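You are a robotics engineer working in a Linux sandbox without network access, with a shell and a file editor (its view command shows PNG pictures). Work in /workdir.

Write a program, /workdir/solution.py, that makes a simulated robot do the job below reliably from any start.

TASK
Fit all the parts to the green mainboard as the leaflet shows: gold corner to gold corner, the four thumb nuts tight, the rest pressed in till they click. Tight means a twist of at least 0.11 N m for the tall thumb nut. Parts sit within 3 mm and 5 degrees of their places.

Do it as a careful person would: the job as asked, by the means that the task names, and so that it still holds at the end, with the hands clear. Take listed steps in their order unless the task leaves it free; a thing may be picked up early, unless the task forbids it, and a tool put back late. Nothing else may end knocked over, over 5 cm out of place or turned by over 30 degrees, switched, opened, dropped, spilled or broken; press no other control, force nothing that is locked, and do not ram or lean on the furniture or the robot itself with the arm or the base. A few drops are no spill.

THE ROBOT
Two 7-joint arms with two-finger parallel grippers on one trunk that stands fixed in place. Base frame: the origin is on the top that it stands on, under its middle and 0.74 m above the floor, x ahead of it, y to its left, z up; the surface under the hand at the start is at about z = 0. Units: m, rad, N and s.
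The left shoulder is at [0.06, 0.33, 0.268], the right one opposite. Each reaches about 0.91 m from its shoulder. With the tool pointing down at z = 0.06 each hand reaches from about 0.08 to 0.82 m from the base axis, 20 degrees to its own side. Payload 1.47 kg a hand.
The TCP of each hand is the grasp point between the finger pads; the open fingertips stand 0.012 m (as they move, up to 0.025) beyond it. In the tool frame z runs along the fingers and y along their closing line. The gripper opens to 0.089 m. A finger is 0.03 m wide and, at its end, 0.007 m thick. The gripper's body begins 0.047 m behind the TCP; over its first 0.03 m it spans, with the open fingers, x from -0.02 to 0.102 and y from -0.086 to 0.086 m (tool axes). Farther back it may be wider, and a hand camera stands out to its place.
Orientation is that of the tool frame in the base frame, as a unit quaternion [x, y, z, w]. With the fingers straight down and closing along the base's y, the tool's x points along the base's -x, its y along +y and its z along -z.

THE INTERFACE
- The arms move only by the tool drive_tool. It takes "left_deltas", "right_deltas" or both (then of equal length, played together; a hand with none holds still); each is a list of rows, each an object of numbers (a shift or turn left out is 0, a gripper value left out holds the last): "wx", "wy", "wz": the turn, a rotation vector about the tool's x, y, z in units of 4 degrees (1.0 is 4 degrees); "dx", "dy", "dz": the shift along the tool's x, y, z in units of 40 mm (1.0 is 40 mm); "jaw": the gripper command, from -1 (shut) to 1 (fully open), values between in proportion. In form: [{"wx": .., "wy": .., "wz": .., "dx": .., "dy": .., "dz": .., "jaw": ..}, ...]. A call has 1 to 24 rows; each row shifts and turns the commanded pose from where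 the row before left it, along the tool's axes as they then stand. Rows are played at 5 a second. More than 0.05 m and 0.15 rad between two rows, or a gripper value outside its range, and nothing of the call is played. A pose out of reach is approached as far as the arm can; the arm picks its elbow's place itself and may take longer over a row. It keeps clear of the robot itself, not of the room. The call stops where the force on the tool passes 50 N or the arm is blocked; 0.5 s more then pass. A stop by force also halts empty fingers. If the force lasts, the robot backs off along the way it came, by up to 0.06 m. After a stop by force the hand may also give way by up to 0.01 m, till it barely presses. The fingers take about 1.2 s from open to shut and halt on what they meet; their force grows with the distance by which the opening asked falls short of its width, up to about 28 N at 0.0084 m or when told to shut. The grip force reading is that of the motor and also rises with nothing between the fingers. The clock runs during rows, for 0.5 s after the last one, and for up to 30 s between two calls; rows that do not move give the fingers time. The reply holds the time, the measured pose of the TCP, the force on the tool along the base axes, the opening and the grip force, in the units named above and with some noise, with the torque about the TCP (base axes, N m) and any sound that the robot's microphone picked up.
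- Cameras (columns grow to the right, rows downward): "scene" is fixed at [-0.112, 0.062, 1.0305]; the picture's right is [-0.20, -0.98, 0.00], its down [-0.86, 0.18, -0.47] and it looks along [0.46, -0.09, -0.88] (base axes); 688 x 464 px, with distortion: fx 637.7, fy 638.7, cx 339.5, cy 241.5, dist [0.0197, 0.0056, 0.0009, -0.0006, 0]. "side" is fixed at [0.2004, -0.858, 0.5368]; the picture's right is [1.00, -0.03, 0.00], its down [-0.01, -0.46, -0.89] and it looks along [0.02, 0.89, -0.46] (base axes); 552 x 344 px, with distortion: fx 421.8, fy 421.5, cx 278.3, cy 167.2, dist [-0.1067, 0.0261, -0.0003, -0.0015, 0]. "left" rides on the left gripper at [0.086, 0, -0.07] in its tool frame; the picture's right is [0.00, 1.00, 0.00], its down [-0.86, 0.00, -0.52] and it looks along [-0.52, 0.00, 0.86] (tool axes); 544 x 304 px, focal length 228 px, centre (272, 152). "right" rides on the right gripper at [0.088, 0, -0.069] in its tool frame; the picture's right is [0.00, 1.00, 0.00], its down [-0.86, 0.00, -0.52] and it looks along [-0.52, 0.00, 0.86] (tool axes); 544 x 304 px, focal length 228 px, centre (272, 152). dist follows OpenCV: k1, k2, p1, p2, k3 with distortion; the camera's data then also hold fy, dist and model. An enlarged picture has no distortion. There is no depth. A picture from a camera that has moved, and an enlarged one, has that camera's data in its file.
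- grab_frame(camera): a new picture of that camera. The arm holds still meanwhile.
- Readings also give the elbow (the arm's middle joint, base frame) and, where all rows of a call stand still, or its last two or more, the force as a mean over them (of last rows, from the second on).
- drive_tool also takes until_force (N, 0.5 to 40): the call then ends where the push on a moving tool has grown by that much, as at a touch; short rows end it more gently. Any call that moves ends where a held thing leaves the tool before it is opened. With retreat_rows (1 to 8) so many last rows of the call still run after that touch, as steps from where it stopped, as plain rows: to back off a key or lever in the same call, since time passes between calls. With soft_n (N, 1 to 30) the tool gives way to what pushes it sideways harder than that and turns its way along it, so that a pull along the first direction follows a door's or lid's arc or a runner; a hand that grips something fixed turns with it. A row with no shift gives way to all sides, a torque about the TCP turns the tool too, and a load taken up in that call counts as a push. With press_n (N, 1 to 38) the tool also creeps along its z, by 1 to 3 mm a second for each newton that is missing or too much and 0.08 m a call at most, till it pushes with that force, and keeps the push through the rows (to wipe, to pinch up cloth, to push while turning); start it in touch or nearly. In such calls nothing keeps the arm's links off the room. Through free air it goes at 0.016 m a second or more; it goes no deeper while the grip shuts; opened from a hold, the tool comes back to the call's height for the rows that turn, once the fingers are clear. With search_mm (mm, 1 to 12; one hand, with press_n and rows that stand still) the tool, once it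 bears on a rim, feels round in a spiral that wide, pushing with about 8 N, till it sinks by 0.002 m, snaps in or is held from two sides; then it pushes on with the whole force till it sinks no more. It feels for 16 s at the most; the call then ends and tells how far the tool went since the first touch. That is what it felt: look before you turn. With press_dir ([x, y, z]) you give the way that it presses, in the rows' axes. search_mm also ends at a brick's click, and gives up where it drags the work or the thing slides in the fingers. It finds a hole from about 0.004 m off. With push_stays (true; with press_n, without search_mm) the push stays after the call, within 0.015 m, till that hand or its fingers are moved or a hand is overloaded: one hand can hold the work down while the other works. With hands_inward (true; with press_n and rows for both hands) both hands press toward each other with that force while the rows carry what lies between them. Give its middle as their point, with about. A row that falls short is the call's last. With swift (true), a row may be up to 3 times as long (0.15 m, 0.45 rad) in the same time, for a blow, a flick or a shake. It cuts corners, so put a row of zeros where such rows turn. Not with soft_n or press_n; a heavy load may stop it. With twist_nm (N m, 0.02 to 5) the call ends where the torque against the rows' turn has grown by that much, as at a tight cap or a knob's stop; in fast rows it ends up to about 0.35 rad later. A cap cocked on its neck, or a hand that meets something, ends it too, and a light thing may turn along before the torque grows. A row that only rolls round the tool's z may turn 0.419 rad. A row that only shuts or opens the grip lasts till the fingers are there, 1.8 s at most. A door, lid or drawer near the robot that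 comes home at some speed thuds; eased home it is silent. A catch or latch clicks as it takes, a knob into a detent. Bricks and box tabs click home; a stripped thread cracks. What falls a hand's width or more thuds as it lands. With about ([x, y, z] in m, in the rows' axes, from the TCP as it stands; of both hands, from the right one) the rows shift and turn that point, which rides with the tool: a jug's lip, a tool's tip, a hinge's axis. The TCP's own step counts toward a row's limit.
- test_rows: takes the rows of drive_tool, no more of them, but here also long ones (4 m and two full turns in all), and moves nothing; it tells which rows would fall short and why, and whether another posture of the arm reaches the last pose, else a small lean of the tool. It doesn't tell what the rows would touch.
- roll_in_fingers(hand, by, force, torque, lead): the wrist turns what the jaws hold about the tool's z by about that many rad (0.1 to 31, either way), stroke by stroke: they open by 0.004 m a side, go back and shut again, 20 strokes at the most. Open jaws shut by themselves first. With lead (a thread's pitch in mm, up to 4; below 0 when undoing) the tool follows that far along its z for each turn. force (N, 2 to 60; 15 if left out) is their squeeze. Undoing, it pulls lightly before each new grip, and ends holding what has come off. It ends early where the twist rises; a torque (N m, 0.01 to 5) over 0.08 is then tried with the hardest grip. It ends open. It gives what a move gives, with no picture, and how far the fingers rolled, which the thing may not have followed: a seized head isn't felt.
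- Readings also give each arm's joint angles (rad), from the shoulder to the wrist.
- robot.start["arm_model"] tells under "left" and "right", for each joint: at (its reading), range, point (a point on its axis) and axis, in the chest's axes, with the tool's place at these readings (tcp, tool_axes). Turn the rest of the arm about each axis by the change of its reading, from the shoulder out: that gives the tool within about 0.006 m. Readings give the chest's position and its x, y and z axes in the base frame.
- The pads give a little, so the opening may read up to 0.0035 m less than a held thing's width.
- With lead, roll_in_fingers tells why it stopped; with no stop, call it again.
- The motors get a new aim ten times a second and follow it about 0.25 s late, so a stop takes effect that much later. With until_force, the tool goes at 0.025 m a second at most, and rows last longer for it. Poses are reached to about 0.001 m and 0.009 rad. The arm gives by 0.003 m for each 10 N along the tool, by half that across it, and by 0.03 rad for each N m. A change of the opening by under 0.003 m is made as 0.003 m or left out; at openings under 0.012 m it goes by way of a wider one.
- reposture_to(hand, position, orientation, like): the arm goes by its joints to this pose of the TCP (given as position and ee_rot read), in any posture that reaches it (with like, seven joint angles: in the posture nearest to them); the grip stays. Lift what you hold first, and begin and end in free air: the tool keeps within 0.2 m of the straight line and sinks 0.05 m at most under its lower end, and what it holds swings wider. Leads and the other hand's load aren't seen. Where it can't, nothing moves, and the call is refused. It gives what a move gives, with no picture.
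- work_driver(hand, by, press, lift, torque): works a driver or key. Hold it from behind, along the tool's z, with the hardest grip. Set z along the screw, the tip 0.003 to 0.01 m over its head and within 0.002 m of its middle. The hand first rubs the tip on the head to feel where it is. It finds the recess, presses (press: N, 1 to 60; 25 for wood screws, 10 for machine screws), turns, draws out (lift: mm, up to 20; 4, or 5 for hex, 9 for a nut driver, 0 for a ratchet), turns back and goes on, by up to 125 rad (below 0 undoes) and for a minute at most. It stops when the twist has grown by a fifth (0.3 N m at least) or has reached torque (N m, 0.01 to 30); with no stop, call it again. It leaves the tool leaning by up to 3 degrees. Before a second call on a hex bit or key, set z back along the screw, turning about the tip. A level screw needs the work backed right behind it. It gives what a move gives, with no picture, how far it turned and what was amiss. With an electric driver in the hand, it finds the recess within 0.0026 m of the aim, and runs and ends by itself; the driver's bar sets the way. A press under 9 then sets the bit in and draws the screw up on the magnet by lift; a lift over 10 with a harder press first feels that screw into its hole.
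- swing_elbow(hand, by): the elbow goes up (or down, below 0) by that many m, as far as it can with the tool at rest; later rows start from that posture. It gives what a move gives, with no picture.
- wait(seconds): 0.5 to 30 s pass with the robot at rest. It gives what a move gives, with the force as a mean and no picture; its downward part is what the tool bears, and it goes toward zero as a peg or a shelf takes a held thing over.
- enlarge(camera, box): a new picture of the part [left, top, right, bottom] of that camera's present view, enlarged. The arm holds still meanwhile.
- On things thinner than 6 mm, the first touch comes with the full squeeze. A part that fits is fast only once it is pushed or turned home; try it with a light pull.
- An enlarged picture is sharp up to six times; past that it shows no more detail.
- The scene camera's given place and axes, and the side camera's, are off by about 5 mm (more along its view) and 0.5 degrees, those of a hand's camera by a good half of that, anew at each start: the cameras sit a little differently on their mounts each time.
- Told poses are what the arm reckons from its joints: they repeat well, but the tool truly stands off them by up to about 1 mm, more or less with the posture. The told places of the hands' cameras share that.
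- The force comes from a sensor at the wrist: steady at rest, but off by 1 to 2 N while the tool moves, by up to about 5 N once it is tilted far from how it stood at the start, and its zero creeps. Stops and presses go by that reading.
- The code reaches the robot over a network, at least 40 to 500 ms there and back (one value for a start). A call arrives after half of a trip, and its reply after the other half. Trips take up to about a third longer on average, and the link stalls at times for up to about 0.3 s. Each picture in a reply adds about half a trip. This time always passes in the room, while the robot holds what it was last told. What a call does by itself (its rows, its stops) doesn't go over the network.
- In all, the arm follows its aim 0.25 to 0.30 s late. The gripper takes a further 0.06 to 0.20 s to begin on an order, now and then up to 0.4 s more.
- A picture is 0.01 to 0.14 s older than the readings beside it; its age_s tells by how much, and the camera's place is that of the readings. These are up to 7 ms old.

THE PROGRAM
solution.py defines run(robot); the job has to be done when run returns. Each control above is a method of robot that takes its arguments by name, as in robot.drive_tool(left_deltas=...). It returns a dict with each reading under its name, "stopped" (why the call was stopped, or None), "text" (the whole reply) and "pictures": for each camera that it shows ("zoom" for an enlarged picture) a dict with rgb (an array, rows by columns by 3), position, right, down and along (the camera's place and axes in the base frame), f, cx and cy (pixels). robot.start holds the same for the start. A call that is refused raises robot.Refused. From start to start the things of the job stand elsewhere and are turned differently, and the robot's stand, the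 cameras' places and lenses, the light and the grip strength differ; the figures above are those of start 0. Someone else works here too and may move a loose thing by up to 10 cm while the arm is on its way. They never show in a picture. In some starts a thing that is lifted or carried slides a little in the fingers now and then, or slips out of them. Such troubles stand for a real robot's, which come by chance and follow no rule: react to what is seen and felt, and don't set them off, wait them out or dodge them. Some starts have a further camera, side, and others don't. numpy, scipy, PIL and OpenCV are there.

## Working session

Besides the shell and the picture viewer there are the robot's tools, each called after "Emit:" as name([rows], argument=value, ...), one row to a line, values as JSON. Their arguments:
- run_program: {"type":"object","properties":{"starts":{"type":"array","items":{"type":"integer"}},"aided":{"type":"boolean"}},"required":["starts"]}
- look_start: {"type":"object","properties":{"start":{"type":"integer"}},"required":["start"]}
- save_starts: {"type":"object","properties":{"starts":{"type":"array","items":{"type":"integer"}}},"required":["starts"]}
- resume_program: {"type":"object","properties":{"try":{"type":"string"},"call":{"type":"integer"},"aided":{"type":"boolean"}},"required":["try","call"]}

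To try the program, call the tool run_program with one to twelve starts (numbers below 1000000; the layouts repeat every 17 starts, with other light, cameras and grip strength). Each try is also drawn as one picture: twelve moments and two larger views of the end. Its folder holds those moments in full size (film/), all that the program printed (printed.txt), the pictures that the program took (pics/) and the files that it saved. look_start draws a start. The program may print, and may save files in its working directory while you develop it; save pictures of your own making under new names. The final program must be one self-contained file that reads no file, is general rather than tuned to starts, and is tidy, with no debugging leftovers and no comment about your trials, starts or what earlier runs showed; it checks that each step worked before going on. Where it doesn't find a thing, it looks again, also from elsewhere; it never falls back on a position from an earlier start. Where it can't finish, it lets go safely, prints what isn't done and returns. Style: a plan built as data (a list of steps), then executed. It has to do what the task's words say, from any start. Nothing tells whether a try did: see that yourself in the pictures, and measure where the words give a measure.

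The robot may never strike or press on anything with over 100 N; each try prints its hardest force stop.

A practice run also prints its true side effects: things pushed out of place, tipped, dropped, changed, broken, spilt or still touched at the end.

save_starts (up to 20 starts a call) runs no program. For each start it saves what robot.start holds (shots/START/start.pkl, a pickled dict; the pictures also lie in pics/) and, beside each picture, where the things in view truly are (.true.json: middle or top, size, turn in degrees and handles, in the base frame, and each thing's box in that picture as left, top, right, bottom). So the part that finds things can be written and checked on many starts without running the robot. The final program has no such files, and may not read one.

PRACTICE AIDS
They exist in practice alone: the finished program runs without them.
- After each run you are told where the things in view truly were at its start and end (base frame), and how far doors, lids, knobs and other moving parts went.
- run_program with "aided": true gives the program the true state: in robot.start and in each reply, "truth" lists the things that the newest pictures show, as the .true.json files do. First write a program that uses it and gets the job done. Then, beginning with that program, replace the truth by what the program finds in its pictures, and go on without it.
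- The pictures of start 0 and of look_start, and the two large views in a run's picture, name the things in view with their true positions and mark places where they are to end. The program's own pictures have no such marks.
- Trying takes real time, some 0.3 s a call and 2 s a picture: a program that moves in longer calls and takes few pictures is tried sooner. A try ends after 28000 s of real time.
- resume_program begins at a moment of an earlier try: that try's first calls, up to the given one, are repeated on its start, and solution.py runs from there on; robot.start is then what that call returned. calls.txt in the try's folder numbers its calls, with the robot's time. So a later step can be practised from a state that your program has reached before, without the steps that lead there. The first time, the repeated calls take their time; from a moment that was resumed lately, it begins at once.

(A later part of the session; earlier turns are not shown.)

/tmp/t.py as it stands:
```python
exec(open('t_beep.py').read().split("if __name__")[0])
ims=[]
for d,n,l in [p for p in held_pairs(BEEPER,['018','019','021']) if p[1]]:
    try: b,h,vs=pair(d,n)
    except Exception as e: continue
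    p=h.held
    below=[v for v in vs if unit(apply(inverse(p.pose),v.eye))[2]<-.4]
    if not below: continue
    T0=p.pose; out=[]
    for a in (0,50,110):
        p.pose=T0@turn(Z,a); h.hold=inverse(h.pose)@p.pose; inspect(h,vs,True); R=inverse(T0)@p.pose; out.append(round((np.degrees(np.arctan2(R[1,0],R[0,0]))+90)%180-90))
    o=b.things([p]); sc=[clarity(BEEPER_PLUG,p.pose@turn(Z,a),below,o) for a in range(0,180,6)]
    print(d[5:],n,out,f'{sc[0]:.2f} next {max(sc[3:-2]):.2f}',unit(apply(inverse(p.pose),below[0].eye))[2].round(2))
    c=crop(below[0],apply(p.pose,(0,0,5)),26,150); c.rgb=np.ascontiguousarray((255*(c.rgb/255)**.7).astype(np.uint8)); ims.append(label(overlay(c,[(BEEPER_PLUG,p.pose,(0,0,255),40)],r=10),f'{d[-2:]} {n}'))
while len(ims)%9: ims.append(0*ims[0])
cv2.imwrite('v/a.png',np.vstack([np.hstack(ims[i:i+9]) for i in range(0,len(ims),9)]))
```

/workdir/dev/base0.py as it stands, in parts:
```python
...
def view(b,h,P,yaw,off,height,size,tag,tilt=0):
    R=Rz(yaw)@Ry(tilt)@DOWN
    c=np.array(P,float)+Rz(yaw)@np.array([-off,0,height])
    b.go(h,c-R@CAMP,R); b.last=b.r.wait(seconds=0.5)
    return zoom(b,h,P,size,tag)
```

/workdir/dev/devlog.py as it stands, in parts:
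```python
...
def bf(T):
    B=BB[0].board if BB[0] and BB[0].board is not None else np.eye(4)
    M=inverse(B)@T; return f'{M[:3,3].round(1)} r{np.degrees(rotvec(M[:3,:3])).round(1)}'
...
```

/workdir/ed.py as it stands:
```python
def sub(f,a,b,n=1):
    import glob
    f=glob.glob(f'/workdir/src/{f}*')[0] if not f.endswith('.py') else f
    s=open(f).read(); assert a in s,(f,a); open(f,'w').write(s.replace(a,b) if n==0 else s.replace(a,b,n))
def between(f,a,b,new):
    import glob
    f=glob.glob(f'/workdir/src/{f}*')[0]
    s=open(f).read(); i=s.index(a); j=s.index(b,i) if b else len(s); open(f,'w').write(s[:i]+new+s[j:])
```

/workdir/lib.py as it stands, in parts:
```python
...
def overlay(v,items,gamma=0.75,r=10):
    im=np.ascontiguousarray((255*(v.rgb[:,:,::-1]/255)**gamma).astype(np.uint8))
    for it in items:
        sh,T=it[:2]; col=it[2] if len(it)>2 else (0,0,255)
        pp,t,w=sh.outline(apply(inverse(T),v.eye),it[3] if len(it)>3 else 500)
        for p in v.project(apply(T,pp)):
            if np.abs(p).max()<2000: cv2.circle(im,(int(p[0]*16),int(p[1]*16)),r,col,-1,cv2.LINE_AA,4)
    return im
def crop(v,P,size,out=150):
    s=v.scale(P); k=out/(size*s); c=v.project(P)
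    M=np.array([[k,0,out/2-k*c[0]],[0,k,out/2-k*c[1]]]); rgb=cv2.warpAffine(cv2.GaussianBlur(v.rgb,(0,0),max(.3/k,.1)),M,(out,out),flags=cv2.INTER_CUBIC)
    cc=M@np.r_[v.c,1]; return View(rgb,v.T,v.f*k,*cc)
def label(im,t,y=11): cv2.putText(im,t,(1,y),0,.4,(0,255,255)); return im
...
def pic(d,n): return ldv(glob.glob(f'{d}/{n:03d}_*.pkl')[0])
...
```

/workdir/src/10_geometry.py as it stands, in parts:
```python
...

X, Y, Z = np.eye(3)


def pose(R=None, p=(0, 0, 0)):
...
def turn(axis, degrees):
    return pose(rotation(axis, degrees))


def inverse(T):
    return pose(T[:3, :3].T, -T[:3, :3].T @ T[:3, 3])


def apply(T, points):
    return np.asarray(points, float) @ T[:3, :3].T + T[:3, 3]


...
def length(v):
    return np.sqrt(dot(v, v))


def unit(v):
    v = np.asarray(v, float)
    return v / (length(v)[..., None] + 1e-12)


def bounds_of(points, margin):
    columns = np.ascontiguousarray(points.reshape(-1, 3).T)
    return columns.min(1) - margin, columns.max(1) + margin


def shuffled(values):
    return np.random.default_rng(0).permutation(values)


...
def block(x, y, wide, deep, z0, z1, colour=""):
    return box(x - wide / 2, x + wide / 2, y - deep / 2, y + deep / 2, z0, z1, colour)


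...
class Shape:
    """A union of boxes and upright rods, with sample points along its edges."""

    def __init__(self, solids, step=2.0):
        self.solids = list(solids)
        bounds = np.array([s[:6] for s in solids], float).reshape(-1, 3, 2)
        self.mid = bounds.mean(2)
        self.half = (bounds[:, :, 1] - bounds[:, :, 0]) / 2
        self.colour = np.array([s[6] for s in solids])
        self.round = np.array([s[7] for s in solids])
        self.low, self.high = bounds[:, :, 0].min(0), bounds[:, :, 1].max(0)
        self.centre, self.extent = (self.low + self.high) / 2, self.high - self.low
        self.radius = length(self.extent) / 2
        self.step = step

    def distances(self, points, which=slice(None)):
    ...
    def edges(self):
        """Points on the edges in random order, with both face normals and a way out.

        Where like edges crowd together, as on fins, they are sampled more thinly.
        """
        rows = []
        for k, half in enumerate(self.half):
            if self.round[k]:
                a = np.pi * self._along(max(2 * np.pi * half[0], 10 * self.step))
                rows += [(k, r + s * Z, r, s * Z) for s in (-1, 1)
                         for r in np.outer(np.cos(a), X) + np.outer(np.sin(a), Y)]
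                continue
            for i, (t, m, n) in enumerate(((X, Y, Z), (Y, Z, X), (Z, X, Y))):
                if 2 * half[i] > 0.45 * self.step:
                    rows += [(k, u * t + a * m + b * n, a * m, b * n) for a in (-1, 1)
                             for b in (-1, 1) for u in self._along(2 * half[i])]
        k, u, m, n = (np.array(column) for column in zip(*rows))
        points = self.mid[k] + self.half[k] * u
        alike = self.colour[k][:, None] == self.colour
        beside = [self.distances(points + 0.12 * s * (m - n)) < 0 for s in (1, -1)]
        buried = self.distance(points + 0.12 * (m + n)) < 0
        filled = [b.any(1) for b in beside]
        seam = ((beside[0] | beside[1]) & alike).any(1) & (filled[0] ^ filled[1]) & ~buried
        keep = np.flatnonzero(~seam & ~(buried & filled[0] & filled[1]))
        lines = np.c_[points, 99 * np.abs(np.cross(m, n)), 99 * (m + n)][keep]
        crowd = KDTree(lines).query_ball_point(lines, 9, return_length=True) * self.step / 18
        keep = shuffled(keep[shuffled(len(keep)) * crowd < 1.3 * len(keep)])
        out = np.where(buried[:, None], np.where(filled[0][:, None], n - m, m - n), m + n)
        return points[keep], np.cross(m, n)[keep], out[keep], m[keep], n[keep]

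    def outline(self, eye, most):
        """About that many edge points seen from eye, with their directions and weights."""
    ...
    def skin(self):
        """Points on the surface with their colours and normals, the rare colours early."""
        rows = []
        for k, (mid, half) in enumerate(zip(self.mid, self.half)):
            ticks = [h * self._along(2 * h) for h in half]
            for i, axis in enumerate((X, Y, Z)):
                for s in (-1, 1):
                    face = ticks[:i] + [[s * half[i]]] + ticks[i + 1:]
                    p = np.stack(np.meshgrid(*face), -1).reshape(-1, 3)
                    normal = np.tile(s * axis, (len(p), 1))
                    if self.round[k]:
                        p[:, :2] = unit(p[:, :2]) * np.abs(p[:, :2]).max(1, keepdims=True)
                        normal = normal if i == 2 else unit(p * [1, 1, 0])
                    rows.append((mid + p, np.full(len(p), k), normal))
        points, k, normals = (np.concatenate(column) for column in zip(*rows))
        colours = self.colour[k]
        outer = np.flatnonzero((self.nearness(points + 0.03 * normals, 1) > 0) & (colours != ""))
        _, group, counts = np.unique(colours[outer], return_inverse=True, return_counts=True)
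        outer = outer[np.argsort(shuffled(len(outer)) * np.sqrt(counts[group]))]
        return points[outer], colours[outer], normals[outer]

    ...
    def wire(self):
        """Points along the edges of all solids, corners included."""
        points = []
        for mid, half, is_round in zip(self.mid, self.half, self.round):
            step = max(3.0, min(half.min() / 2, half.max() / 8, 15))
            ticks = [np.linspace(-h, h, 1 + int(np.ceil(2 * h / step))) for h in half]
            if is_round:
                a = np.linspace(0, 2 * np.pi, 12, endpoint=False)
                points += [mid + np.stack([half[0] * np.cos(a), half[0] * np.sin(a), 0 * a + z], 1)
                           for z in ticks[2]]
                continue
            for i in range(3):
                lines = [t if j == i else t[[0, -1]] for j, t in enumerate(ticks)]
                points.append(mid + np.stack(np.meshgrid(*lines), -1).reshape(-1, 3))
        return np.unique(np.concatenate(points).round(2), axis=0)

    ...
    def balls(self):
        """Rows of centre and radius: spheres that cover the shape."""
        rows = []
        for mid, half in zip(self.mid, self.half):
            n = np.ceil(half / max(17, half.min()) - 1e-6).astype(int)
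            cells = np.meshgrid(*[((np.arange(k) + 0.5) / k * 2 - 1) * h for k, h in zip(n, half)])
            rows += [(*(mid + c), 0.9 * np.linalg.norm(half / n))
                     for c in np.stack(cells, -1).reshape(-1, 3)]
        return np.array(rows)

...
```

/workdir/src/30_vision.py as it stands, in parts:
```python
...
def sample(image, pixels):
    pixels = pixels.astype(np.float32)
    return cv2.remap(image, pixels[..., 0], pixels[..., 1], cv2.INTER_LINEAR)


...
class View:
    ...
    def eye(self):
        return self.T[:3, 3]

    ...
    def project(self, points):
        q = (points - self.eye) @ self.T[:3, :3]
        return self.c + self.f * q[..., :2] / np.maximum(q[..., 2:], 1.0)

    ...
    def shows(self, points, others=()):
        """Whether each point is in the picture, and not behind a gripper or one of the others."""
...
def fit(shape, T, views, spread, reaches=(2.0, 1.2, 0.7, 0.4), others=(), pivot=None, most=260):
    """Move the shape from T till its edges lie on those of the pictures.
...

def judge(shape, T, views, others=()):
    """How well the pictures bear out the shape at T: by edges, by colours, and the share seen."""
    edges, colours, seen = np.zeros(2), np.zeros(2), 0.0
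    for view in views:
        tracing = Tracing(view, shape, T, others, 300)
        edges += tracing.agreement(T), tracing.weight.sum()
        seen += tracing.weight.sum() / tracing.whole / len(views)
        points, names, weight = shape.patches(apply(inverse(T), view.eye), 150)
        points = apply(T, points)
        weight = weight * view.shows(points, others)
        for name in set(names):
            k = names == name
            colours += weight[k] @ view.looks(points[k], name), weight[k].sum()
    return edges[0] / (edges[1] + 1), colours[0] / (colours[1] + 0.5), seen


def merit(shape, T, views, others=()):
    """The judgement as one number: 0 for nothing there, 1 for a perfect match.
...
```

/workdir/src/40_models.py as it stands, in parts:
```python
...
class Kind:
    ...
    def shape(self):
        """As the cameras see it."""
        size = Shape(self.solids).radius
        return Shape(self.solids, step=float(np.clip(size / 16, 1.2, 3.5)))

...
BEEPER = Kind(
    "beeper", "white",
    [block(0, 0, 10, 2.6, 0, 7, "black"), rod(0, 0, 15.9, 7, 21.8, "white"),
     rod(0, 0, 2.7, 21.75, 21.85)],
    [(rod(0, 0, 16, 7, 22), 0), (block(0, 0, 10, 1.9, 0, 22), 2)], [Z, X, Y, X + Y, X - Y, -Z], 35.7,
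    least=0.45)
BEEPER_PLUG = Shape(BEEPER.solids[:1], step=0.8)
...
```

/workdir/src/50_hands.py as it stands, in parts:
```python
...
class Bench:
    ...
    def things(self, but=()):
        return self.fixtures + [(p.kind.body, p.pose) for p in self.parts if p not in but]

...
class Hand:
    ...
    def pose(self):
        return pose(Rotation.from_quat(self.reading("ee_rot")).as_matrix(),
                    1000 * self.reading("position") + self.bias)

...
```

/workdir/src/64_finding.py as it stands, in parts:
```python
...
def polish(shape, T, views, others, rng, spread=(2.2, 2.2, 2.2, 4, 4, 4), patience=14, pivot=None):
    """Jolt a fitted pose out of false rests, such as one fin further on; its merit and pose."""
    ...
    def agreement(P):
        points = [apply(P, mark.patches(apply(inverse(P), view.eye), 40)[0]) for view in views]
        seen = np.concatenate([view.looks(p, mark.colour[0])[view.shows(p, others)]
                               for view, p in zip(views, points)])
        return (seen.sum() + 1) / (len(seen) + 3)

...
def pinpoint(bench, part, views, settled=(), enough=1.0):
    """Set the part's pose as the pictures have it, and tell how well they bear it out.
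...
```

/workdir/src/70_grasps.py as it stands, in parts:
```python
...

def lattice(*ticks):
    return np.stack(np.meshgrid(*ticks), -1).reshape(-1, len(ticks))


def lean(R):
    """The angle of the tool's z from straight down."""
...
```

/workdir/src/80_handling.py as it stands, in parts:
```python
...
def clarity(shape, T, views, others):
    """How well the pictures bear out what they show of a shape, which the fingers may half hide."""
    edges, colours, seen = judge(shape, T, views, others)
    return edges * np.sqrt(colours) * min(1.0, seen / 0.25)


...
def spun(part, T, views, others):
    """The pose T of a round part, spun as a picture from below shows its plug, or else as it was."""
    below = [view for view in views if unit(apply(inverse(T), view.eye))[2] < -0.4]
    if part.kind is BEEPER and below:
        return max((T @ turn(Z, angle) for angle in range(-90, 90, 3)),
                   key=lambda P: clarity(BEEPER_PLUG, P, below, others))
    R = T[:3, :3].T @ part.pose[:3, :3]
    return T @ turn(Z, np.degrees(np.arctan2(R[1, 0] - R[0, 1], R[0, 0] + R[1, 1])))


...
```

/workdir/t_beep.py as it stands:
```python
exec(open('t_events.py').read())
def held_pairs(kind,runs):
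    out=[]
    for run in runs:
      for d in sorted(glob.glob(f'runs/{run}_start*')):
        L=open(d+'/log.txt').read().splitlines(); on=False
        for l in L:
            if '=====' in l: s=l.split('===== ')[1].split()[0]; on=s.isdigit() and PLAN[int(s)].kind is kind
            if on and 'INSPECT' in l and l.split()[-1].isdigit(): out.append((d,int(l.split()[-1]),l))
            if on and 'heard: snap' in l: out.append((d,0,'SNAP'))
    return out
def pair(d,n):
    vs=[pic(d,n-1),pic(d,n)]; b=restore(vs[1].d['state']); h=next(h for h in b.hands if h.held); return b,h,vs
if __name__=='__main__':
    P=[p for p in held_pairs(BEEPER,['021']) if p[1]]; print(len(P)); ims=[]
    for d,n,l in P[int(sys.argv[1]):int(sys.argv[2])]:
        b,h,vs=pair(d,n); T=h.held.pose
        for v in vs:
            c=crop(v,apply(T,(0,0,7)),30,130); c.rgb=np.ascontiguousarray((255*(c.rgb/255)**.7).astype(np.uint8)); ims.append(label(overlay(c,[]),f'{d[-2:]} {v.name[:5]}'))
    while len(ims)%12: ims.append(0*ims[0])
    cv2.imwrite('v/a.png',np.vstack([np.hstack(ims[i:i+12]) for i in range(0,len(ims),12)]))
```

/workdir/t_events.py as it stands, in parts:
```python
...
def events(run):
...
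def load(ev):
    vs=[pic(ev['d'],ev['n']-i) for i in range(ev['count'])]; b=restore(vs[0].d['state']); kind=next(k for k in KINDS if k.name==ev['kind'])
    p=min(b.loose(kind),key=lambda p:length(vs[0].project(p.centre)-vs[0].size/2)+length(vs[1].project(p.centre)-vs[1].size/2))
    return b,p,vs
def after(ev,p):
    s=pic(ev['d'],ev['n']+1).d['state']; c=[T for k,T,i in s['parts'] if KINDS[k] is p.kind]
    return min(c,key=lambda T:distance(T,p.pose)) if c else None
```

View /workdir/v/a.png

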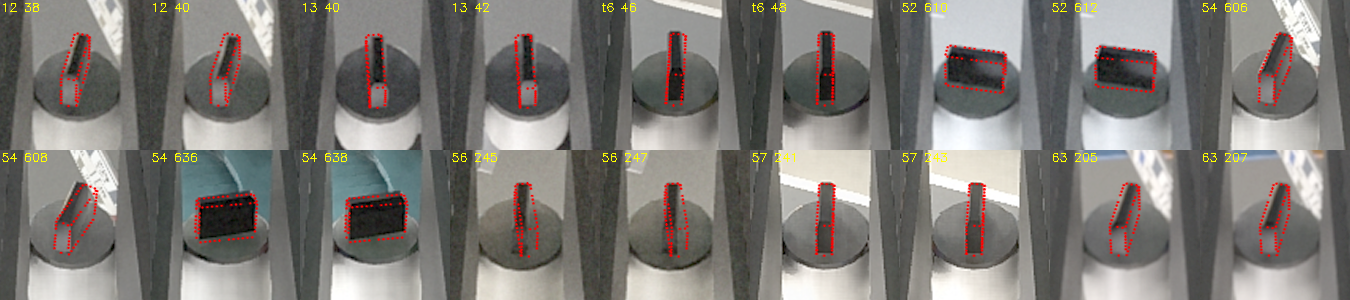

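```bash
cd /workdir && cat > /tmp/e.py <<'EOF'
from ed import *
between('80','''    if part.kind is BEEPER and below:''','''    return T @ turn(Z, np.degrees(np.arctan2(R[1, 0] - R[0, 1]''','''    model = part.pose
    if part.kind is BEEPER and below:
        model = max((fit(BEEPER_PLUG, P, below, (0.6, 0.6, 0.6, 1, 1, 8), (1.0, 0.6, 0.4, 0.3), others, P)
                     for P in (T @ turn(Z, angle) for angle in range(-90, 90, 12))),
                    key=lambda P: clarity(BEEPER_PLUG, P, below, others))
    R = T[:3, :3].T @ model[:3, :3]
''')
sub('40','block(0, 0, 10, 2.6, 0, 7, "black"), rod','block(0, 0, 10, 2.1, 0, 7, "black"), rod')
EOF
python /tmp/e.py; python /tmp/t.py
```

```text
019_start12 38 [-2, -2, -1] 0.63 next 0.33 -0.76
019_start12 40 [1, 2, 0] 0.53 next 0.31 -0.73
019_start13 40 [2, 0, 2] 0.55 next 0.36 -0.87
019_start13 42 [1, 1, 0] 0.55 next 0.28 -0.88
019_start6 46 [-1, -1, 0] 0.70 next 0.22 -0.67
019_start6 48 [0, 0, 0] 0.70 next 0.26 -0.67
021_start52 610 [-6, -7, -5] 0.73 next 0.52 -0.71
021_start52 612 [-3, -3, -3] 0.76 next 0.57 -0.71
021_start54 606 [4, 4, 4] 0.59 next 0.32 -0.7
021_start54 608 [3, 1, 2] 0.34 next 0.37 -0.7
021_start54 636 [1, 1, 2] 0.61 next 0.56 -0.56
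021_start54 638 [6, 6, 4] 0.65 next 0.58 -0.56
021_start56 245 [1, 1, 2] 0.24 next 0.37 -0.75
021_start56 247 [1, 2, 2] 0.31 next 0.33 -0.74
021_start57 241 [4, 4, 4] 0.83 next 0.24 -0.69
021_start57 243 [0, 0, 1] 0.81 next 0.30 -0.69
021_start63 205 [-1, 0, 0] 0.55 next 0.32 -0.72
021_start63 207 [-1, 0, 0] 0.50 next 0.33 -0.73
```

View /workdir/v/a.png

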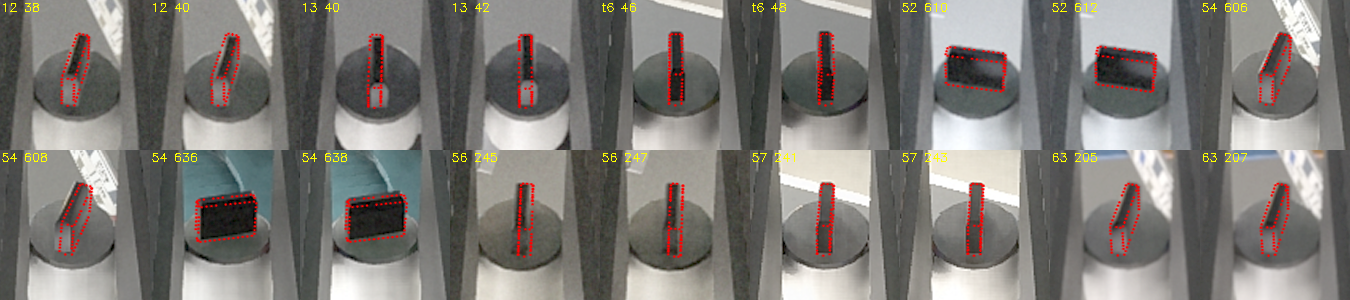

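```bash
cd /workdir && cat > /tmp/t.py <<'EOF'
exec(open('t_events.py').read())
def one(ev):
    try: b,p,vs=load(ev)
    except Exception as e: return None
    T=after(ev,p); t=time.process_time(); s=pinpoint(b,p,vs); t=time.process_time()-t
    if T is None: return f"{ev['d'][-2:]} {ev['n']:3} {ev['kind'][:6]} {ev['score']:.2f} -> {s:.2f} (was lost) {bf(p.pose)}"
    d=length(p.centre-apply(T,p.kind.shape.centre)); a=np.degrees(np.arccos(np.clip(T[:3,2]@p.pose[:3,2],-1,1)))
    if d>1.5 or a>6 or abs(s-ev['score'])>.07 or s<p.kind.least+.08 or t>6: return f"{ev['d'][-2:]} {ev['n']:3} {ev['kind'][:6]} {ev['score']:.2f} -> {s:.2f} d{d:.1f} a{a:.0f} t{t:.1f} {bf(p.pose)} {ev['end'][:22]}"
if __name__=='__main__':
    from multiprocessing import Pool
    E=sorted(events('021'),key=lambda e:e['kind']); print(len(E))
    for r in Pool(2).imap(one,E,1):
        if r: print(r,flush=True)
EOF
time python /tmp/t.py
```

```text
276
54 596 beeper 0.25 -> 0.23 (was lost) [208.8  82.   20.4] r[-126.5    4.9 -121.3]
53  39 blue h 0.56 -> 0.53 d4.5 a176 t2.3 [275.3 137.8  26.3] r[  86.6 -146.1   25.2] PICK right c1.1 ['Site
56  37 blue h 0.55 -> 0.61 d2.0 a179 t2.1 [257.9 131.8   8.8] r[-18.1  10.3  40.8] PICK right c4.6 ['Site
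61  37 blue h 0.60 -> 0.63 d1.7 a1 t2.0 [192.4  25.   12.5] r[  -0.2    0.1 -144.6] PICK left c0.7 ['Site'
62  33 blue h 0.63 -> 0.67 d1.9 a1 t1.8 [259.6 121.    9.7] r[   1.2    0.1 -171.1] PICK right c1.5 ['Site
63  37 blue h 0.60 -> 0.56 d4.6 a26 t2.6 [246.4 117.1  11.4] r[ -1.9  36.3 151.2] PICK right c1.4 ['Site
63  54 blue h 0.66 -> 0.68 d1.7 a4 t2.1 [-56.4  66.4  29.5] r[ 15.8   1.6 178.3] PICK right c0.9 ['Site
51  58 copper 0.63 -> 0.64 d1.9 a2 t1.4 [ 272.9 -152.7    0.2] r[   4.1   12.1 -174.7] PICK right c3.4 ['Site
57  60 copper 0.61 -> 0.60 d2.6 a2 t1.2 [ 249.4 -166.5    2.4] r[  1.3  -6.7 139.1] PICK left c1.8 ['Site'
52 198 memory 0.47 -> 0.47 d4.3 a3 t2.5 [-84.5 -35.6  30.3] r[-0.   3.1 -0.6] PICK right c12.1 ['Sit
53 247 memory 0.11 -> 0.11 d346.4 a95 t2.0 [296.  -44.5  17.2] r[ 1.8 96.6 -0.5] SETBACK the memory sti
54 361 memory 0.50 -> 0.50 d44.4 a34 t2.2 [-82.1 -38.7  43.9] r[ 0.4 75.5  0.5] PICK right c11.5 ['Sit
54 424 memory 0.49 -> 0.49 d42.1 a105 t2.6 [-38.4 -35.8  43.2] r[ -0.5 110.4   0.2] SETBACK the fingers ca
54 426 memory 0.46 -> 0.46 d21.2 a15 t2.9 [-50.3 -44.1  42.7] r[ -2.2 -89.2   2.3] PICK right c11.1 ['Sit
54 435 memory 0.65 -> 0.49 d3.8 a17 t1.8 [233.9  -2.4  23.4] r[-71.3 -59.2 -80.4] PICK left c13.5 ['Site
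54 444 memory 0.10 -> 0.10 d62.3 a144 t2.1 [-70.4 -36.3  45.6] r[   0.6 -104.3   -0.8] SETBACK the memory sti
61 129 memory 0.53 -> 0.54 d2.1 a7 t1.9 [-162.6  -47.6   13.4] r[-0.1  1.3  0.2] PICK right c1.6 ['Site
54  53 narrow 0.44 -> 0.46 d1.2 a2 t2.3 [193.1  24.6  11.4] r[  1.7   2.9 179.5] PICK left c0.7 ['Site'
56  67 narrow 0.54 -> 0.61 d6.4 a176 t2.1 [282.5 -13.8  16.2] r[-83.9  22.4 -24.1] PICK left c5.1 ['Site'
59  48 narrow 0.69 -> 0.75 d1.7 a2 t2.0 [188.3 147.4   5.1] r[88.3 -1.3  1.5] PICK right c5.2 ['Site
61  46 narrow 0.60 -> 0.64 d3.3 a9 t2.9 [275.6 138.5   8.6] r[ 63.8 -22.1  -8.2] PICK right c6.2 ['Site
53  23 proces 0.55 -> 0.16 d2.0 a7 t1.9 [-101.3  -91.7   30.2] r[-124.7  124.5    9.7] SETBACK the fingers ca
53  25 proces 0.69 -> 0.19 d1.5 a6 t1.6 [-101.7  -91.2   28.4] r[ 126.2 -126.4   -2.8] SETBACK the fingers ca
53  27 proces 0.52 -> 0.28 d24.6 a178 t0.9 [-123.2 -100.9   31.4] r[-3.7  1.6 88.9] SETBACK the fingers ca
53  29 proces 0.57 -> 0.19 d0.7 a3 t0.9 [-102.   -90.7   29.3] r[ 127.2 -126.8    2.9] SETBACK the fingers ca
53  31 proces 0.64 -> 0.22 d1.3 a8 t1.0 [-102.1  -90.7   28.7] r[ 127.2 -127.1   -2.2] SETBACK the fingers ca
53  33 proces 0.51 -> 0.25 d26.5 a156 t1.7 [-123.  -101.3   34.6] r[-20.3 -16.7  93.3] SETBACK the fingers ca
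53  35 proces 0.56 -> 0.17 d0.6 a4 t1.1 [-101.9  -90.8   29. ] r[ 125.9 -125.9    2.8] SETBACK the fingers ca
53  37 proces 0.58 -> 0.14 d0.7 a8 t1.0 [-102.5  -90.8   28.9] r[ 127.2 -127.2   -2.1] SETBACK the fingers ca
54 552 securi 0.29 -> 0.20 (was lost) [53.9 87.3 28.1] r[  -7.7    5.6 -177.3]
57 202 securi 0.28 -> 0.20 (was lost) [51.1 98.3 17.7] r[ 21.2  -8.1 178.2]
51 118 thumb  0.54 -> 0.56 d3.8 a1 t1.5 [  78.1 -173.1    4.9] r[-36.2 -74.  -42.9] PICK left c5.3 ['Site'
52  80 thumb  0.40 -> 0.40 d0.0 a0 t1.2 [ 242.1 -174.4    3.1] r[113.8  -0.2 130.7] PICK right c7.0 ['Site
54  72 thumb  0.22 -> 0.17 d231.8 a91 t1.6 [13.6 45.  28.1] r[ 10.8   0.3 142.4] SETBACK the thumb nut 
54  76 thumb  0.26 -> 0.13 d0.2 a1 t1.8 [11.  56.4 60.2] r[-168.5   57.9    6.9] PICK left c4.6 ['Site'
54  80 thumb  0.31 -> 0.12 d11.5 a58 t1.5 [ 9.8 58.6  4.8] r[ 0.4 -2.1 94. ] PICK right c6.7 ['Site
54 131 thumb  0.39 -> 0.35 d49.8 a83 t1.2 [ 79.9 -33.5  34.2] r[-116.4   -3.1 -131.5] PICK left c7.4 ['Site'
54 136 thumb  0.25 -> 0.20 d4.6 a6 t1.7 [114.6   4.2  40.2] r[ 73.8 -53.4  56.7] SETBACK the fingers ca
54 139 thumb  0.26 -> 0.23 d8.4 a137 t1.3 [115.3   4.4  40.6] r[ 66.4 -65.2  67.7] PICK left c2.8 ['Site'
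54 143 thumb  0.27 -> 0.16 d2.3 a7 t1.4 [113.3   3.8  46.3] r[ 58.8 -82.9  86.2] PICK left c8.5 ['Site'
54 146 thumb  0.41 -> 0.27 d5.6 a19 t1.5 [116.1   4.9  50.7] r[ 64.4 -84.6  75.5] PICK left c12.2 ['Site
54 151 thumb  0.28 -> 0.18 d1.0 a4 t2.3 [114.    2.8  54.4] r[ 88.2 -62.7  50.1] PICK left c10.7 ['Site
54 154 thumb  0.49 -> 0.28 d2.5 a14 t2.0 [112.4   3.   52.1] r[ 78.2 -72.9  62. ] PICK right c11.3 ['Sit
54 157 thumb  0.39 -> 0.29 d6.8 a5 t1.1 [113.6   4.   45.1] r[ 50.9 -85.   92.3] PICK right c15.5 ['Sit
56 128 thumb  0.21 -> 0.21 d285.1 a89 t2.4 [-236.8  115.4   20. ] r[120.9   9.1 125.1] SETBACK the thumb nut 
56 139 thumb  0.42 -> 0.43 d0.0 a0 t1.1 [ 200.1 -118.3   13.6] r[ 30.9 -93.6  57.4] PICK right c6.9 ['Site
57 111 thumb  0.26 -> 0.26 d7.2 a9 t1.3 [330.   47.1  10.5] r[ 49.4 -79.7  87.4] SETBACK the fingers ca
57 114 thumb  0.23 -> 0.23 d278.3 a90 t1.1 [335.5  48.   11. ] r[ 52.3 -90.9  90.4] SETBACK the thumb nut 
57 127 thumb  0.30 -> 0.30 d9.0 a7 t1.4 [-309.   -93.5   17.6] r[-62.5 -66.4 -81.8] PICK left c10.5 ['Site
57 130 thumb  0.24 -> 0.21 d307.4 a93 t1.5 [-307.9  -92.5   21.7] r[-78.2 -61.7 -61.7] SETBACK the thumb nut 
59  81 thumb  0.63 -> 0.56 d3.6 a1 t1.0 [  47.2 -168.     2.6] r[ 87.3 -14.   83.4] PICK right c3.9 ['Site
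59  93 thumb  0.20 -> 0.19 d224.6 a89 t1.4 [-181.9   83.6   20.5] r[-126.1   -1.6 -127.5] SETBACK the thumb nut 
62  68 thumb  0.53 -> 0.58 d3.0 a2 t1.3 [ 142.1 -184.5    6.1] r[ -5.1 -82.2 -16.8] PICK left c5.1 ['Site'
63 120 thumb  0.52 -> 0.52 d1.7 a4 t1.2 [320.2 -35.6  17.3] r[110.3 -48.2  99.9] PICK left c10.7 ['Site
real	3m41.200s
user	7m15.922s
sys	0m1.760s
```

```bash
cd /workdir && cat > /tmp/t.py <<'EOF'
exec(open('t_events.py').read())
ims=[]
for ev in events('021'):
    if (ev['d'][-2:],ev['n']) in (('53',39),('56',37),('63',37),('61',46)):
        b,p,vs=load(ev); T=after(ev,p); s=pinpoint(b,p,vs); vs=vs+[pic(ev['d'],ev['n']+1)]; sh=p.kind.shape; o=b.things([p])
        row=[]
        for P in (T,p.pose):
            row+=[label(overlay(crop(v,p.centre,75,270),[(sh,P,(0,0,255),200)],r=12),f"{ev['d'][-2:]} {merit(sh,P,[v],o):.2f}") for v in vs]
        ims.append(np.hstack(row))
cv2.imwrite('v/a.png',np.vstack(ims))
EOF
time python /tmp/t.py
```

```text
real	0m10.276s
user	0m10.168s
sys	0m0.067s
```

View /workdir/v/a.png

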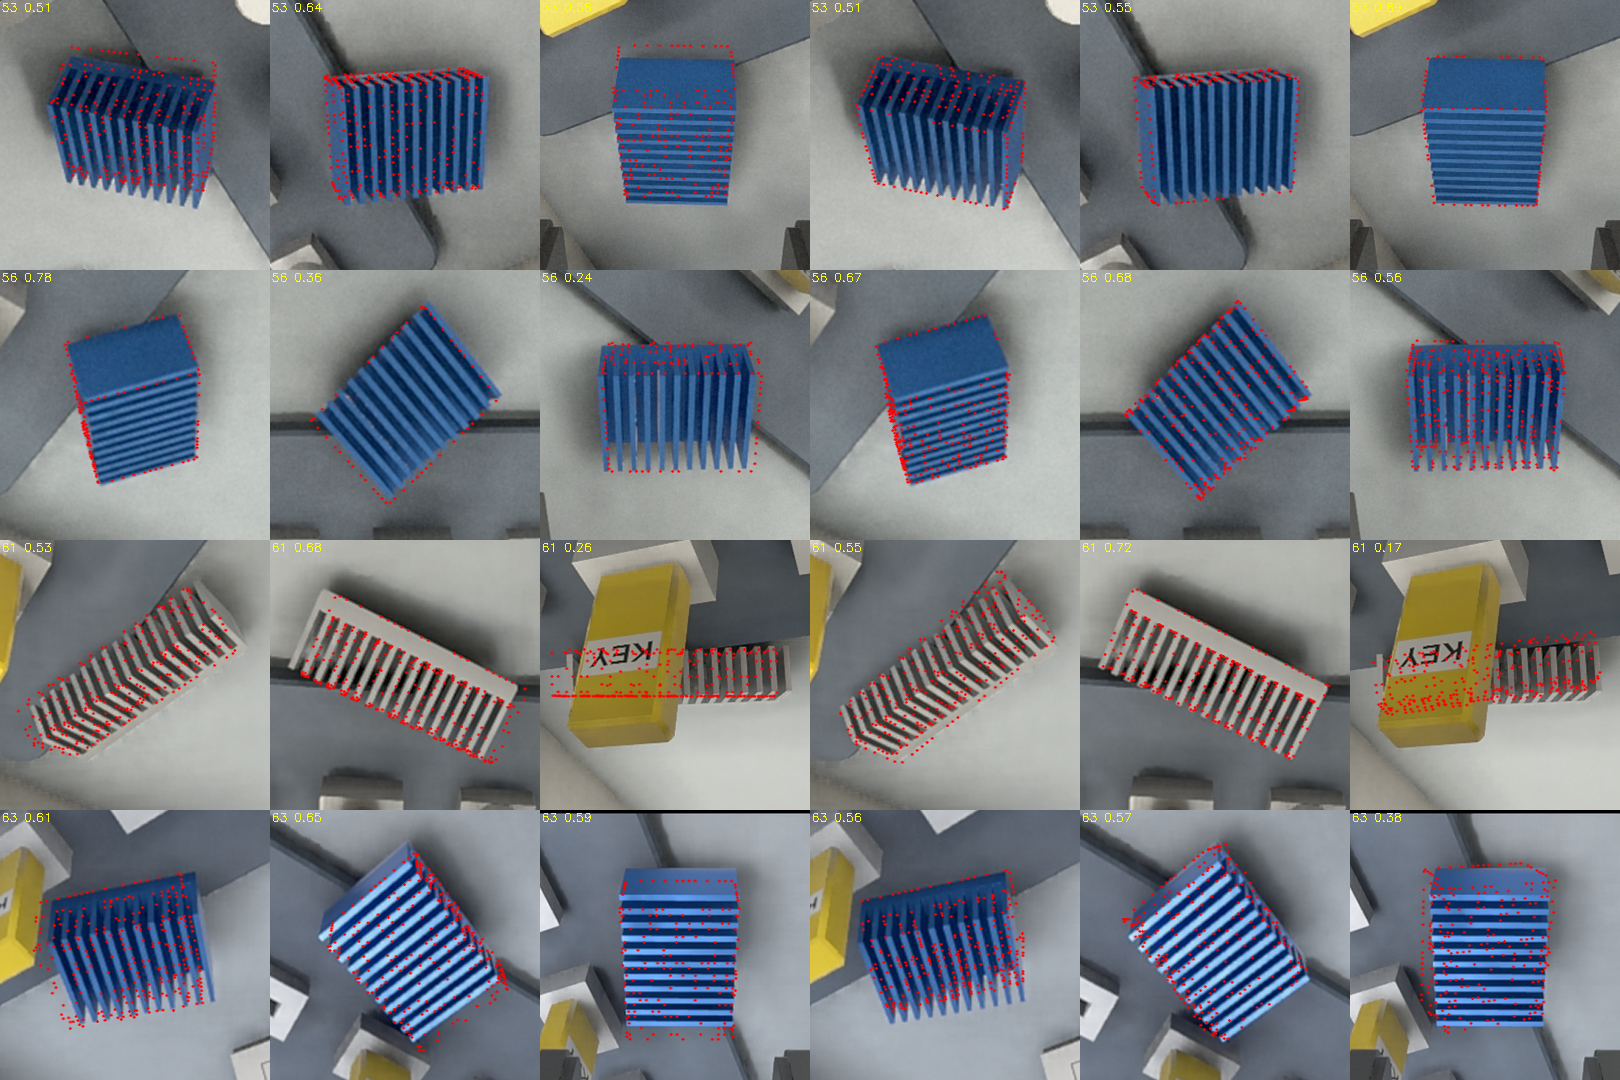

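```bash
cd /workdir && cat > /tmp/e.py <<'EOF'
from ed import *
sub('10','''    """A union of boxes and upright rods, with sample points along its edges."""

    def __init__(self, solids, step=2.0):
''','''    """A union of boxes and upright rods, with sample points along its edges.

    A finned shape is a box with a plain underside, in which the fins count less than its outline.
    """

    def __init__(self, solids, step=2.0, finned=False):
''')
sub('10','''        self.step = step
''','''        self.step, self.finned = step, finned
''')
sub('10','''        keep = shuffled(keep[''','''        if self.finned:
            on_sides = np.abs(points[keep] - self.centre) > self.extent / 2 - 0.05
            crowd = np.where(on_sides.sum(1) > 1, 1, THIN * crowd)
        keep = shuffled(keep[''')
sub('10','X, Y, Z = np.eye(3)\n','X, Y, Z = np.eye(3)\nTHIN = float(__import__("os").environ.get("THIN", 2))\n')
sub('10','''def bounds_of''','''def lattice(*ticks):
    return np.stack(np.meshgrid(*ticks), -1).reshape(-1, len(ticks))


def bounds_of''')
sub('70','''def lattice(*ticks):
    return np.stack(np.meshgrid(*ticks), -1).reshape(-1, len(ticks))


''','')
sub('10','p = np.stack(np.meshgrid(*face), -1).reshape(-1, 3)','p = lattice(*face)')
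sub('10','points.append(mid + np.stack(np.meshgrid(*lines), -1).reshape(-1, 3))','points.append(mid + lattice(*lines))')
sub('10','''            cells = np.meshgrid(*[((np.arange(k) + 0.5) / k * 2 - 1) * h for k, h in zip(n, half)])
            rows += [(*(mid + c), 0.9 * np.linalg.norm(half / n))
                     for c in np.stack(cells, -1).reshape(-1, 3)]''','''            cells = lattice(*[((np.arange(k) + 0.5) / k * 2 - 1) * h for k, h in zip(n, half)])
            rows += [(*(mid + c), 0.9 * np.linalg.norm(half / n)) for c in cells]''')
sub('30','''def judge(shape''','''def roughness(shape, T, view, others):
    """The share of a finned shape's plain underside on which the picture shows edges."""
    if not shape.finned or unit(apply(inverse(T), view.eye))[2] > -0.3:
        return 0.0
    points = apply(T, lattice(np.linspace(-0.4, 0.4, 17), (-0.2, 0, 0.2), [0]) * shape.extent)
    gx, gy = (sample(g, view.project(points)[None])[0] for g in view.slopes)
    return (np.clip(np.hypot(length(gx), length(gy)) - 1.5, 0, 1) * view.shows(points, others)).mean()


def judge(shape''')
sub('30','edges += tracing.agreement(T), tracing.weight.sum()','edges += tracing.agreement(T), tracing.weight.sum() * (1 + roughness(shape, T, view, others))')
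sub('40','step=float(np.clip(size / 16, 1.2, 3.5)))','float(np.clip(size / 16, 1.2, 3.5)), bool(self.twins))')
EOF
python /tmp/e.py; cat > t_sink.py <<'EOF'
exec(open('t_events.py').read())
def one(ev):
    b,p,vs=load(ev); s=pinpoint(b,p,vs); sh=p.kind.shape; o=b.things([p]); c=pic(ev['d'],ev['n']+1)
    best=max([polish(sh,p.pose@F,vs+[c],o,b.rng,(3,3,3,6,6,6),40) for F in [np.eye(4)]*2+list(p.kind.twins)],key=lambda r:r[0])
    d=np.abs(apply(best[1],sh.centre)-p.centre).max(); a=np.degrees(np.arccos(np.clip(best[1][:3,2]@p.pose[:3,2],-1,1)))
    fl=max(polish(sh,p.pose@F,vs,o,b.rng)[0] for F in p.kind.twins)
    return f"{ev['d'][-2:]} {ev['kind'][:1]} {s:.2f}/{fl:.2f} d{d:.1f} a{a:.0f}",np.hstack([label(overlay(crop(v,p.centre,72,180),[(sh,p.pose,(0,0,255),150)],r=10),f"{ev['d'][-2:]} {merit(sh,p.pose,[v],o):.2f}") for v in vs[:2]+[c]])
if __name__=='__main__':
    from multiprocessing import Pool
    E=sorted([e for e in events('021') if e['kind'][:4] in ('blue','narr') and 'PICK' in e['end']],key=lambda e:e['kind'])
    R=Pool(2).map(one,E,1); print(' | '.join(r[0] for r in R)); ims=[r[1] for r in R]
    while len(ims)%3: ims.append(0*ims[0])
    cv2.imwrite('v/a.png',np.vstack([np.hstack(ims[i:i+3]) for i in range(0,len(ims),3)]))
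EOF
for t in 1 4 2; do echo THIN $t; THIN=$t python t_sink.py; done
```

```text
THIN 1
51 b 0.70/0.30 d0.0 a0 | 52 b 0.77/0.27 d0.0 a0 | 53 b 0.48/0.25 d0.9 a15 | 54 b 0.64/0.24 d0.9 a1 | 56 b 0.57/0.38 d0.9 a5 | 56 b 0.63/0.28 d0.2 a2 | 57 b 0.72/0.27 d1.5 a1 | 59 b 0.78/0.31 d0.0 a0 | 61 b 0.60/0.29 d2.1 a1 | 62 b 0.59/0.27 d1.9 a2 | 63 b 0.55/0.24 d1.3 a27 | 63 b 0.66/0.34 d0.9 a3 | 51 n 0.67/0.45 d2.2 a14 | 52 n 0.58/0.49 d0.2 a2 | 53 n 0.55/0.27 d1.1 a1 | 54 n 0.46/0.18 d0.2 a1 | 56 n 0.67/0.46 d0.6 a3 | 56 n 0.66/0.52 d0.2 a2 | 57 n 0.62/0.22 d0.0 a0 | 59 n 0.77/0.58 d0.0 a0 | 61 n 0.69/0.37 d0.3 a1 | 62 n 0.68/0.53 d0.2 a1 | 63 n 0.63/0.23 d0.2 a1
THIN 4
51 b 0.69/0.33 d0.0 a0 | 52 b 0.74/0.29 d0.2 a1 | 53 b 0.73/0.31 d0.0 a0 | 54 b 0.61/0.24 d0.4 a1 | 56 b 0.50/0.33 d2.2 a13 | 56 b 0.64/0.44 d0.1 a2 | 57 b 0.70/0.30 d0.3 a0 | 59 b 0.75/0.34 d0.0 a0 | 61 b 0.59/0.32 d2.3 a6 | 62 b 0.63/0.30 d0.4 a1 | 63 b 0.68/0.29 d0.5 a1 | 63 b 0.68/0.36 d1.5 a1 | 51 n 0.63/0.37 d1.8 a10 | 52 n 0.56/0.45 d0.2 a2 | 53 n 0.53/0.24 d1.1 a1 | 54 n 0.42/0.18 d0.4 a2 | 56 n 0.60/0.50 d0.5 a4 | 56 n 0.60/0.44 d0.1 a2 | 57 n 0.53/0.24 d0.2 a0 | 59 n 0.75/0.62 d0.5 a1 | 61 n 0.65/0.36 d0.8 a8 | 62 n 0.65/0.54 d0.3 a2 | 63 n 0.56/0.24 d0.2 a1
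THIN 2
51 b 0.69/0.32 d0.0 a0 | 52 b 0.75/0.28 d0.0 a0 | 53 b 0.55/0.27 d2.1 a8 | 54 b 0.61/0.23 d0.5 a1 | 56 b 0.61/0.39 d0.2 a2 | 56 b 0.63/0.38 d0.1 a2 | 57 b 0.73/0.29 d0.4 a1 | 59 b 0.75/0.32 d0.0 a0 | 61 b 0.62/0.30 d0.2 a1 | 62 b 0.65/0.28 d0.3 a1 | 63 b 0.70/0.28 d0.6 a1 | 63 b 0.66/0.34 d0.5 a1 | 51 n 0.65/0.35 d2.5 a15 | 52 n 0.56/0.47 d0.2 a2 | 53 n 0.54/0.24 d0.9 a1 | 54 n 0.43/0.22 d0.6 a0 | 56 n 0.64/0.45 d0.2 a1 | 56 n 0.62/0.43 d0.1 a3 | 57 n 0.54/0.24 d0.5 a3 | 59 n 0.75/0.58 d0.0 a0 | 61 n 0.50/0.33 d1.3 a6 | 62 n 0.67/0.50 d0.3 a2 | 63 n 0.57/0.23 d0.2 a1
```

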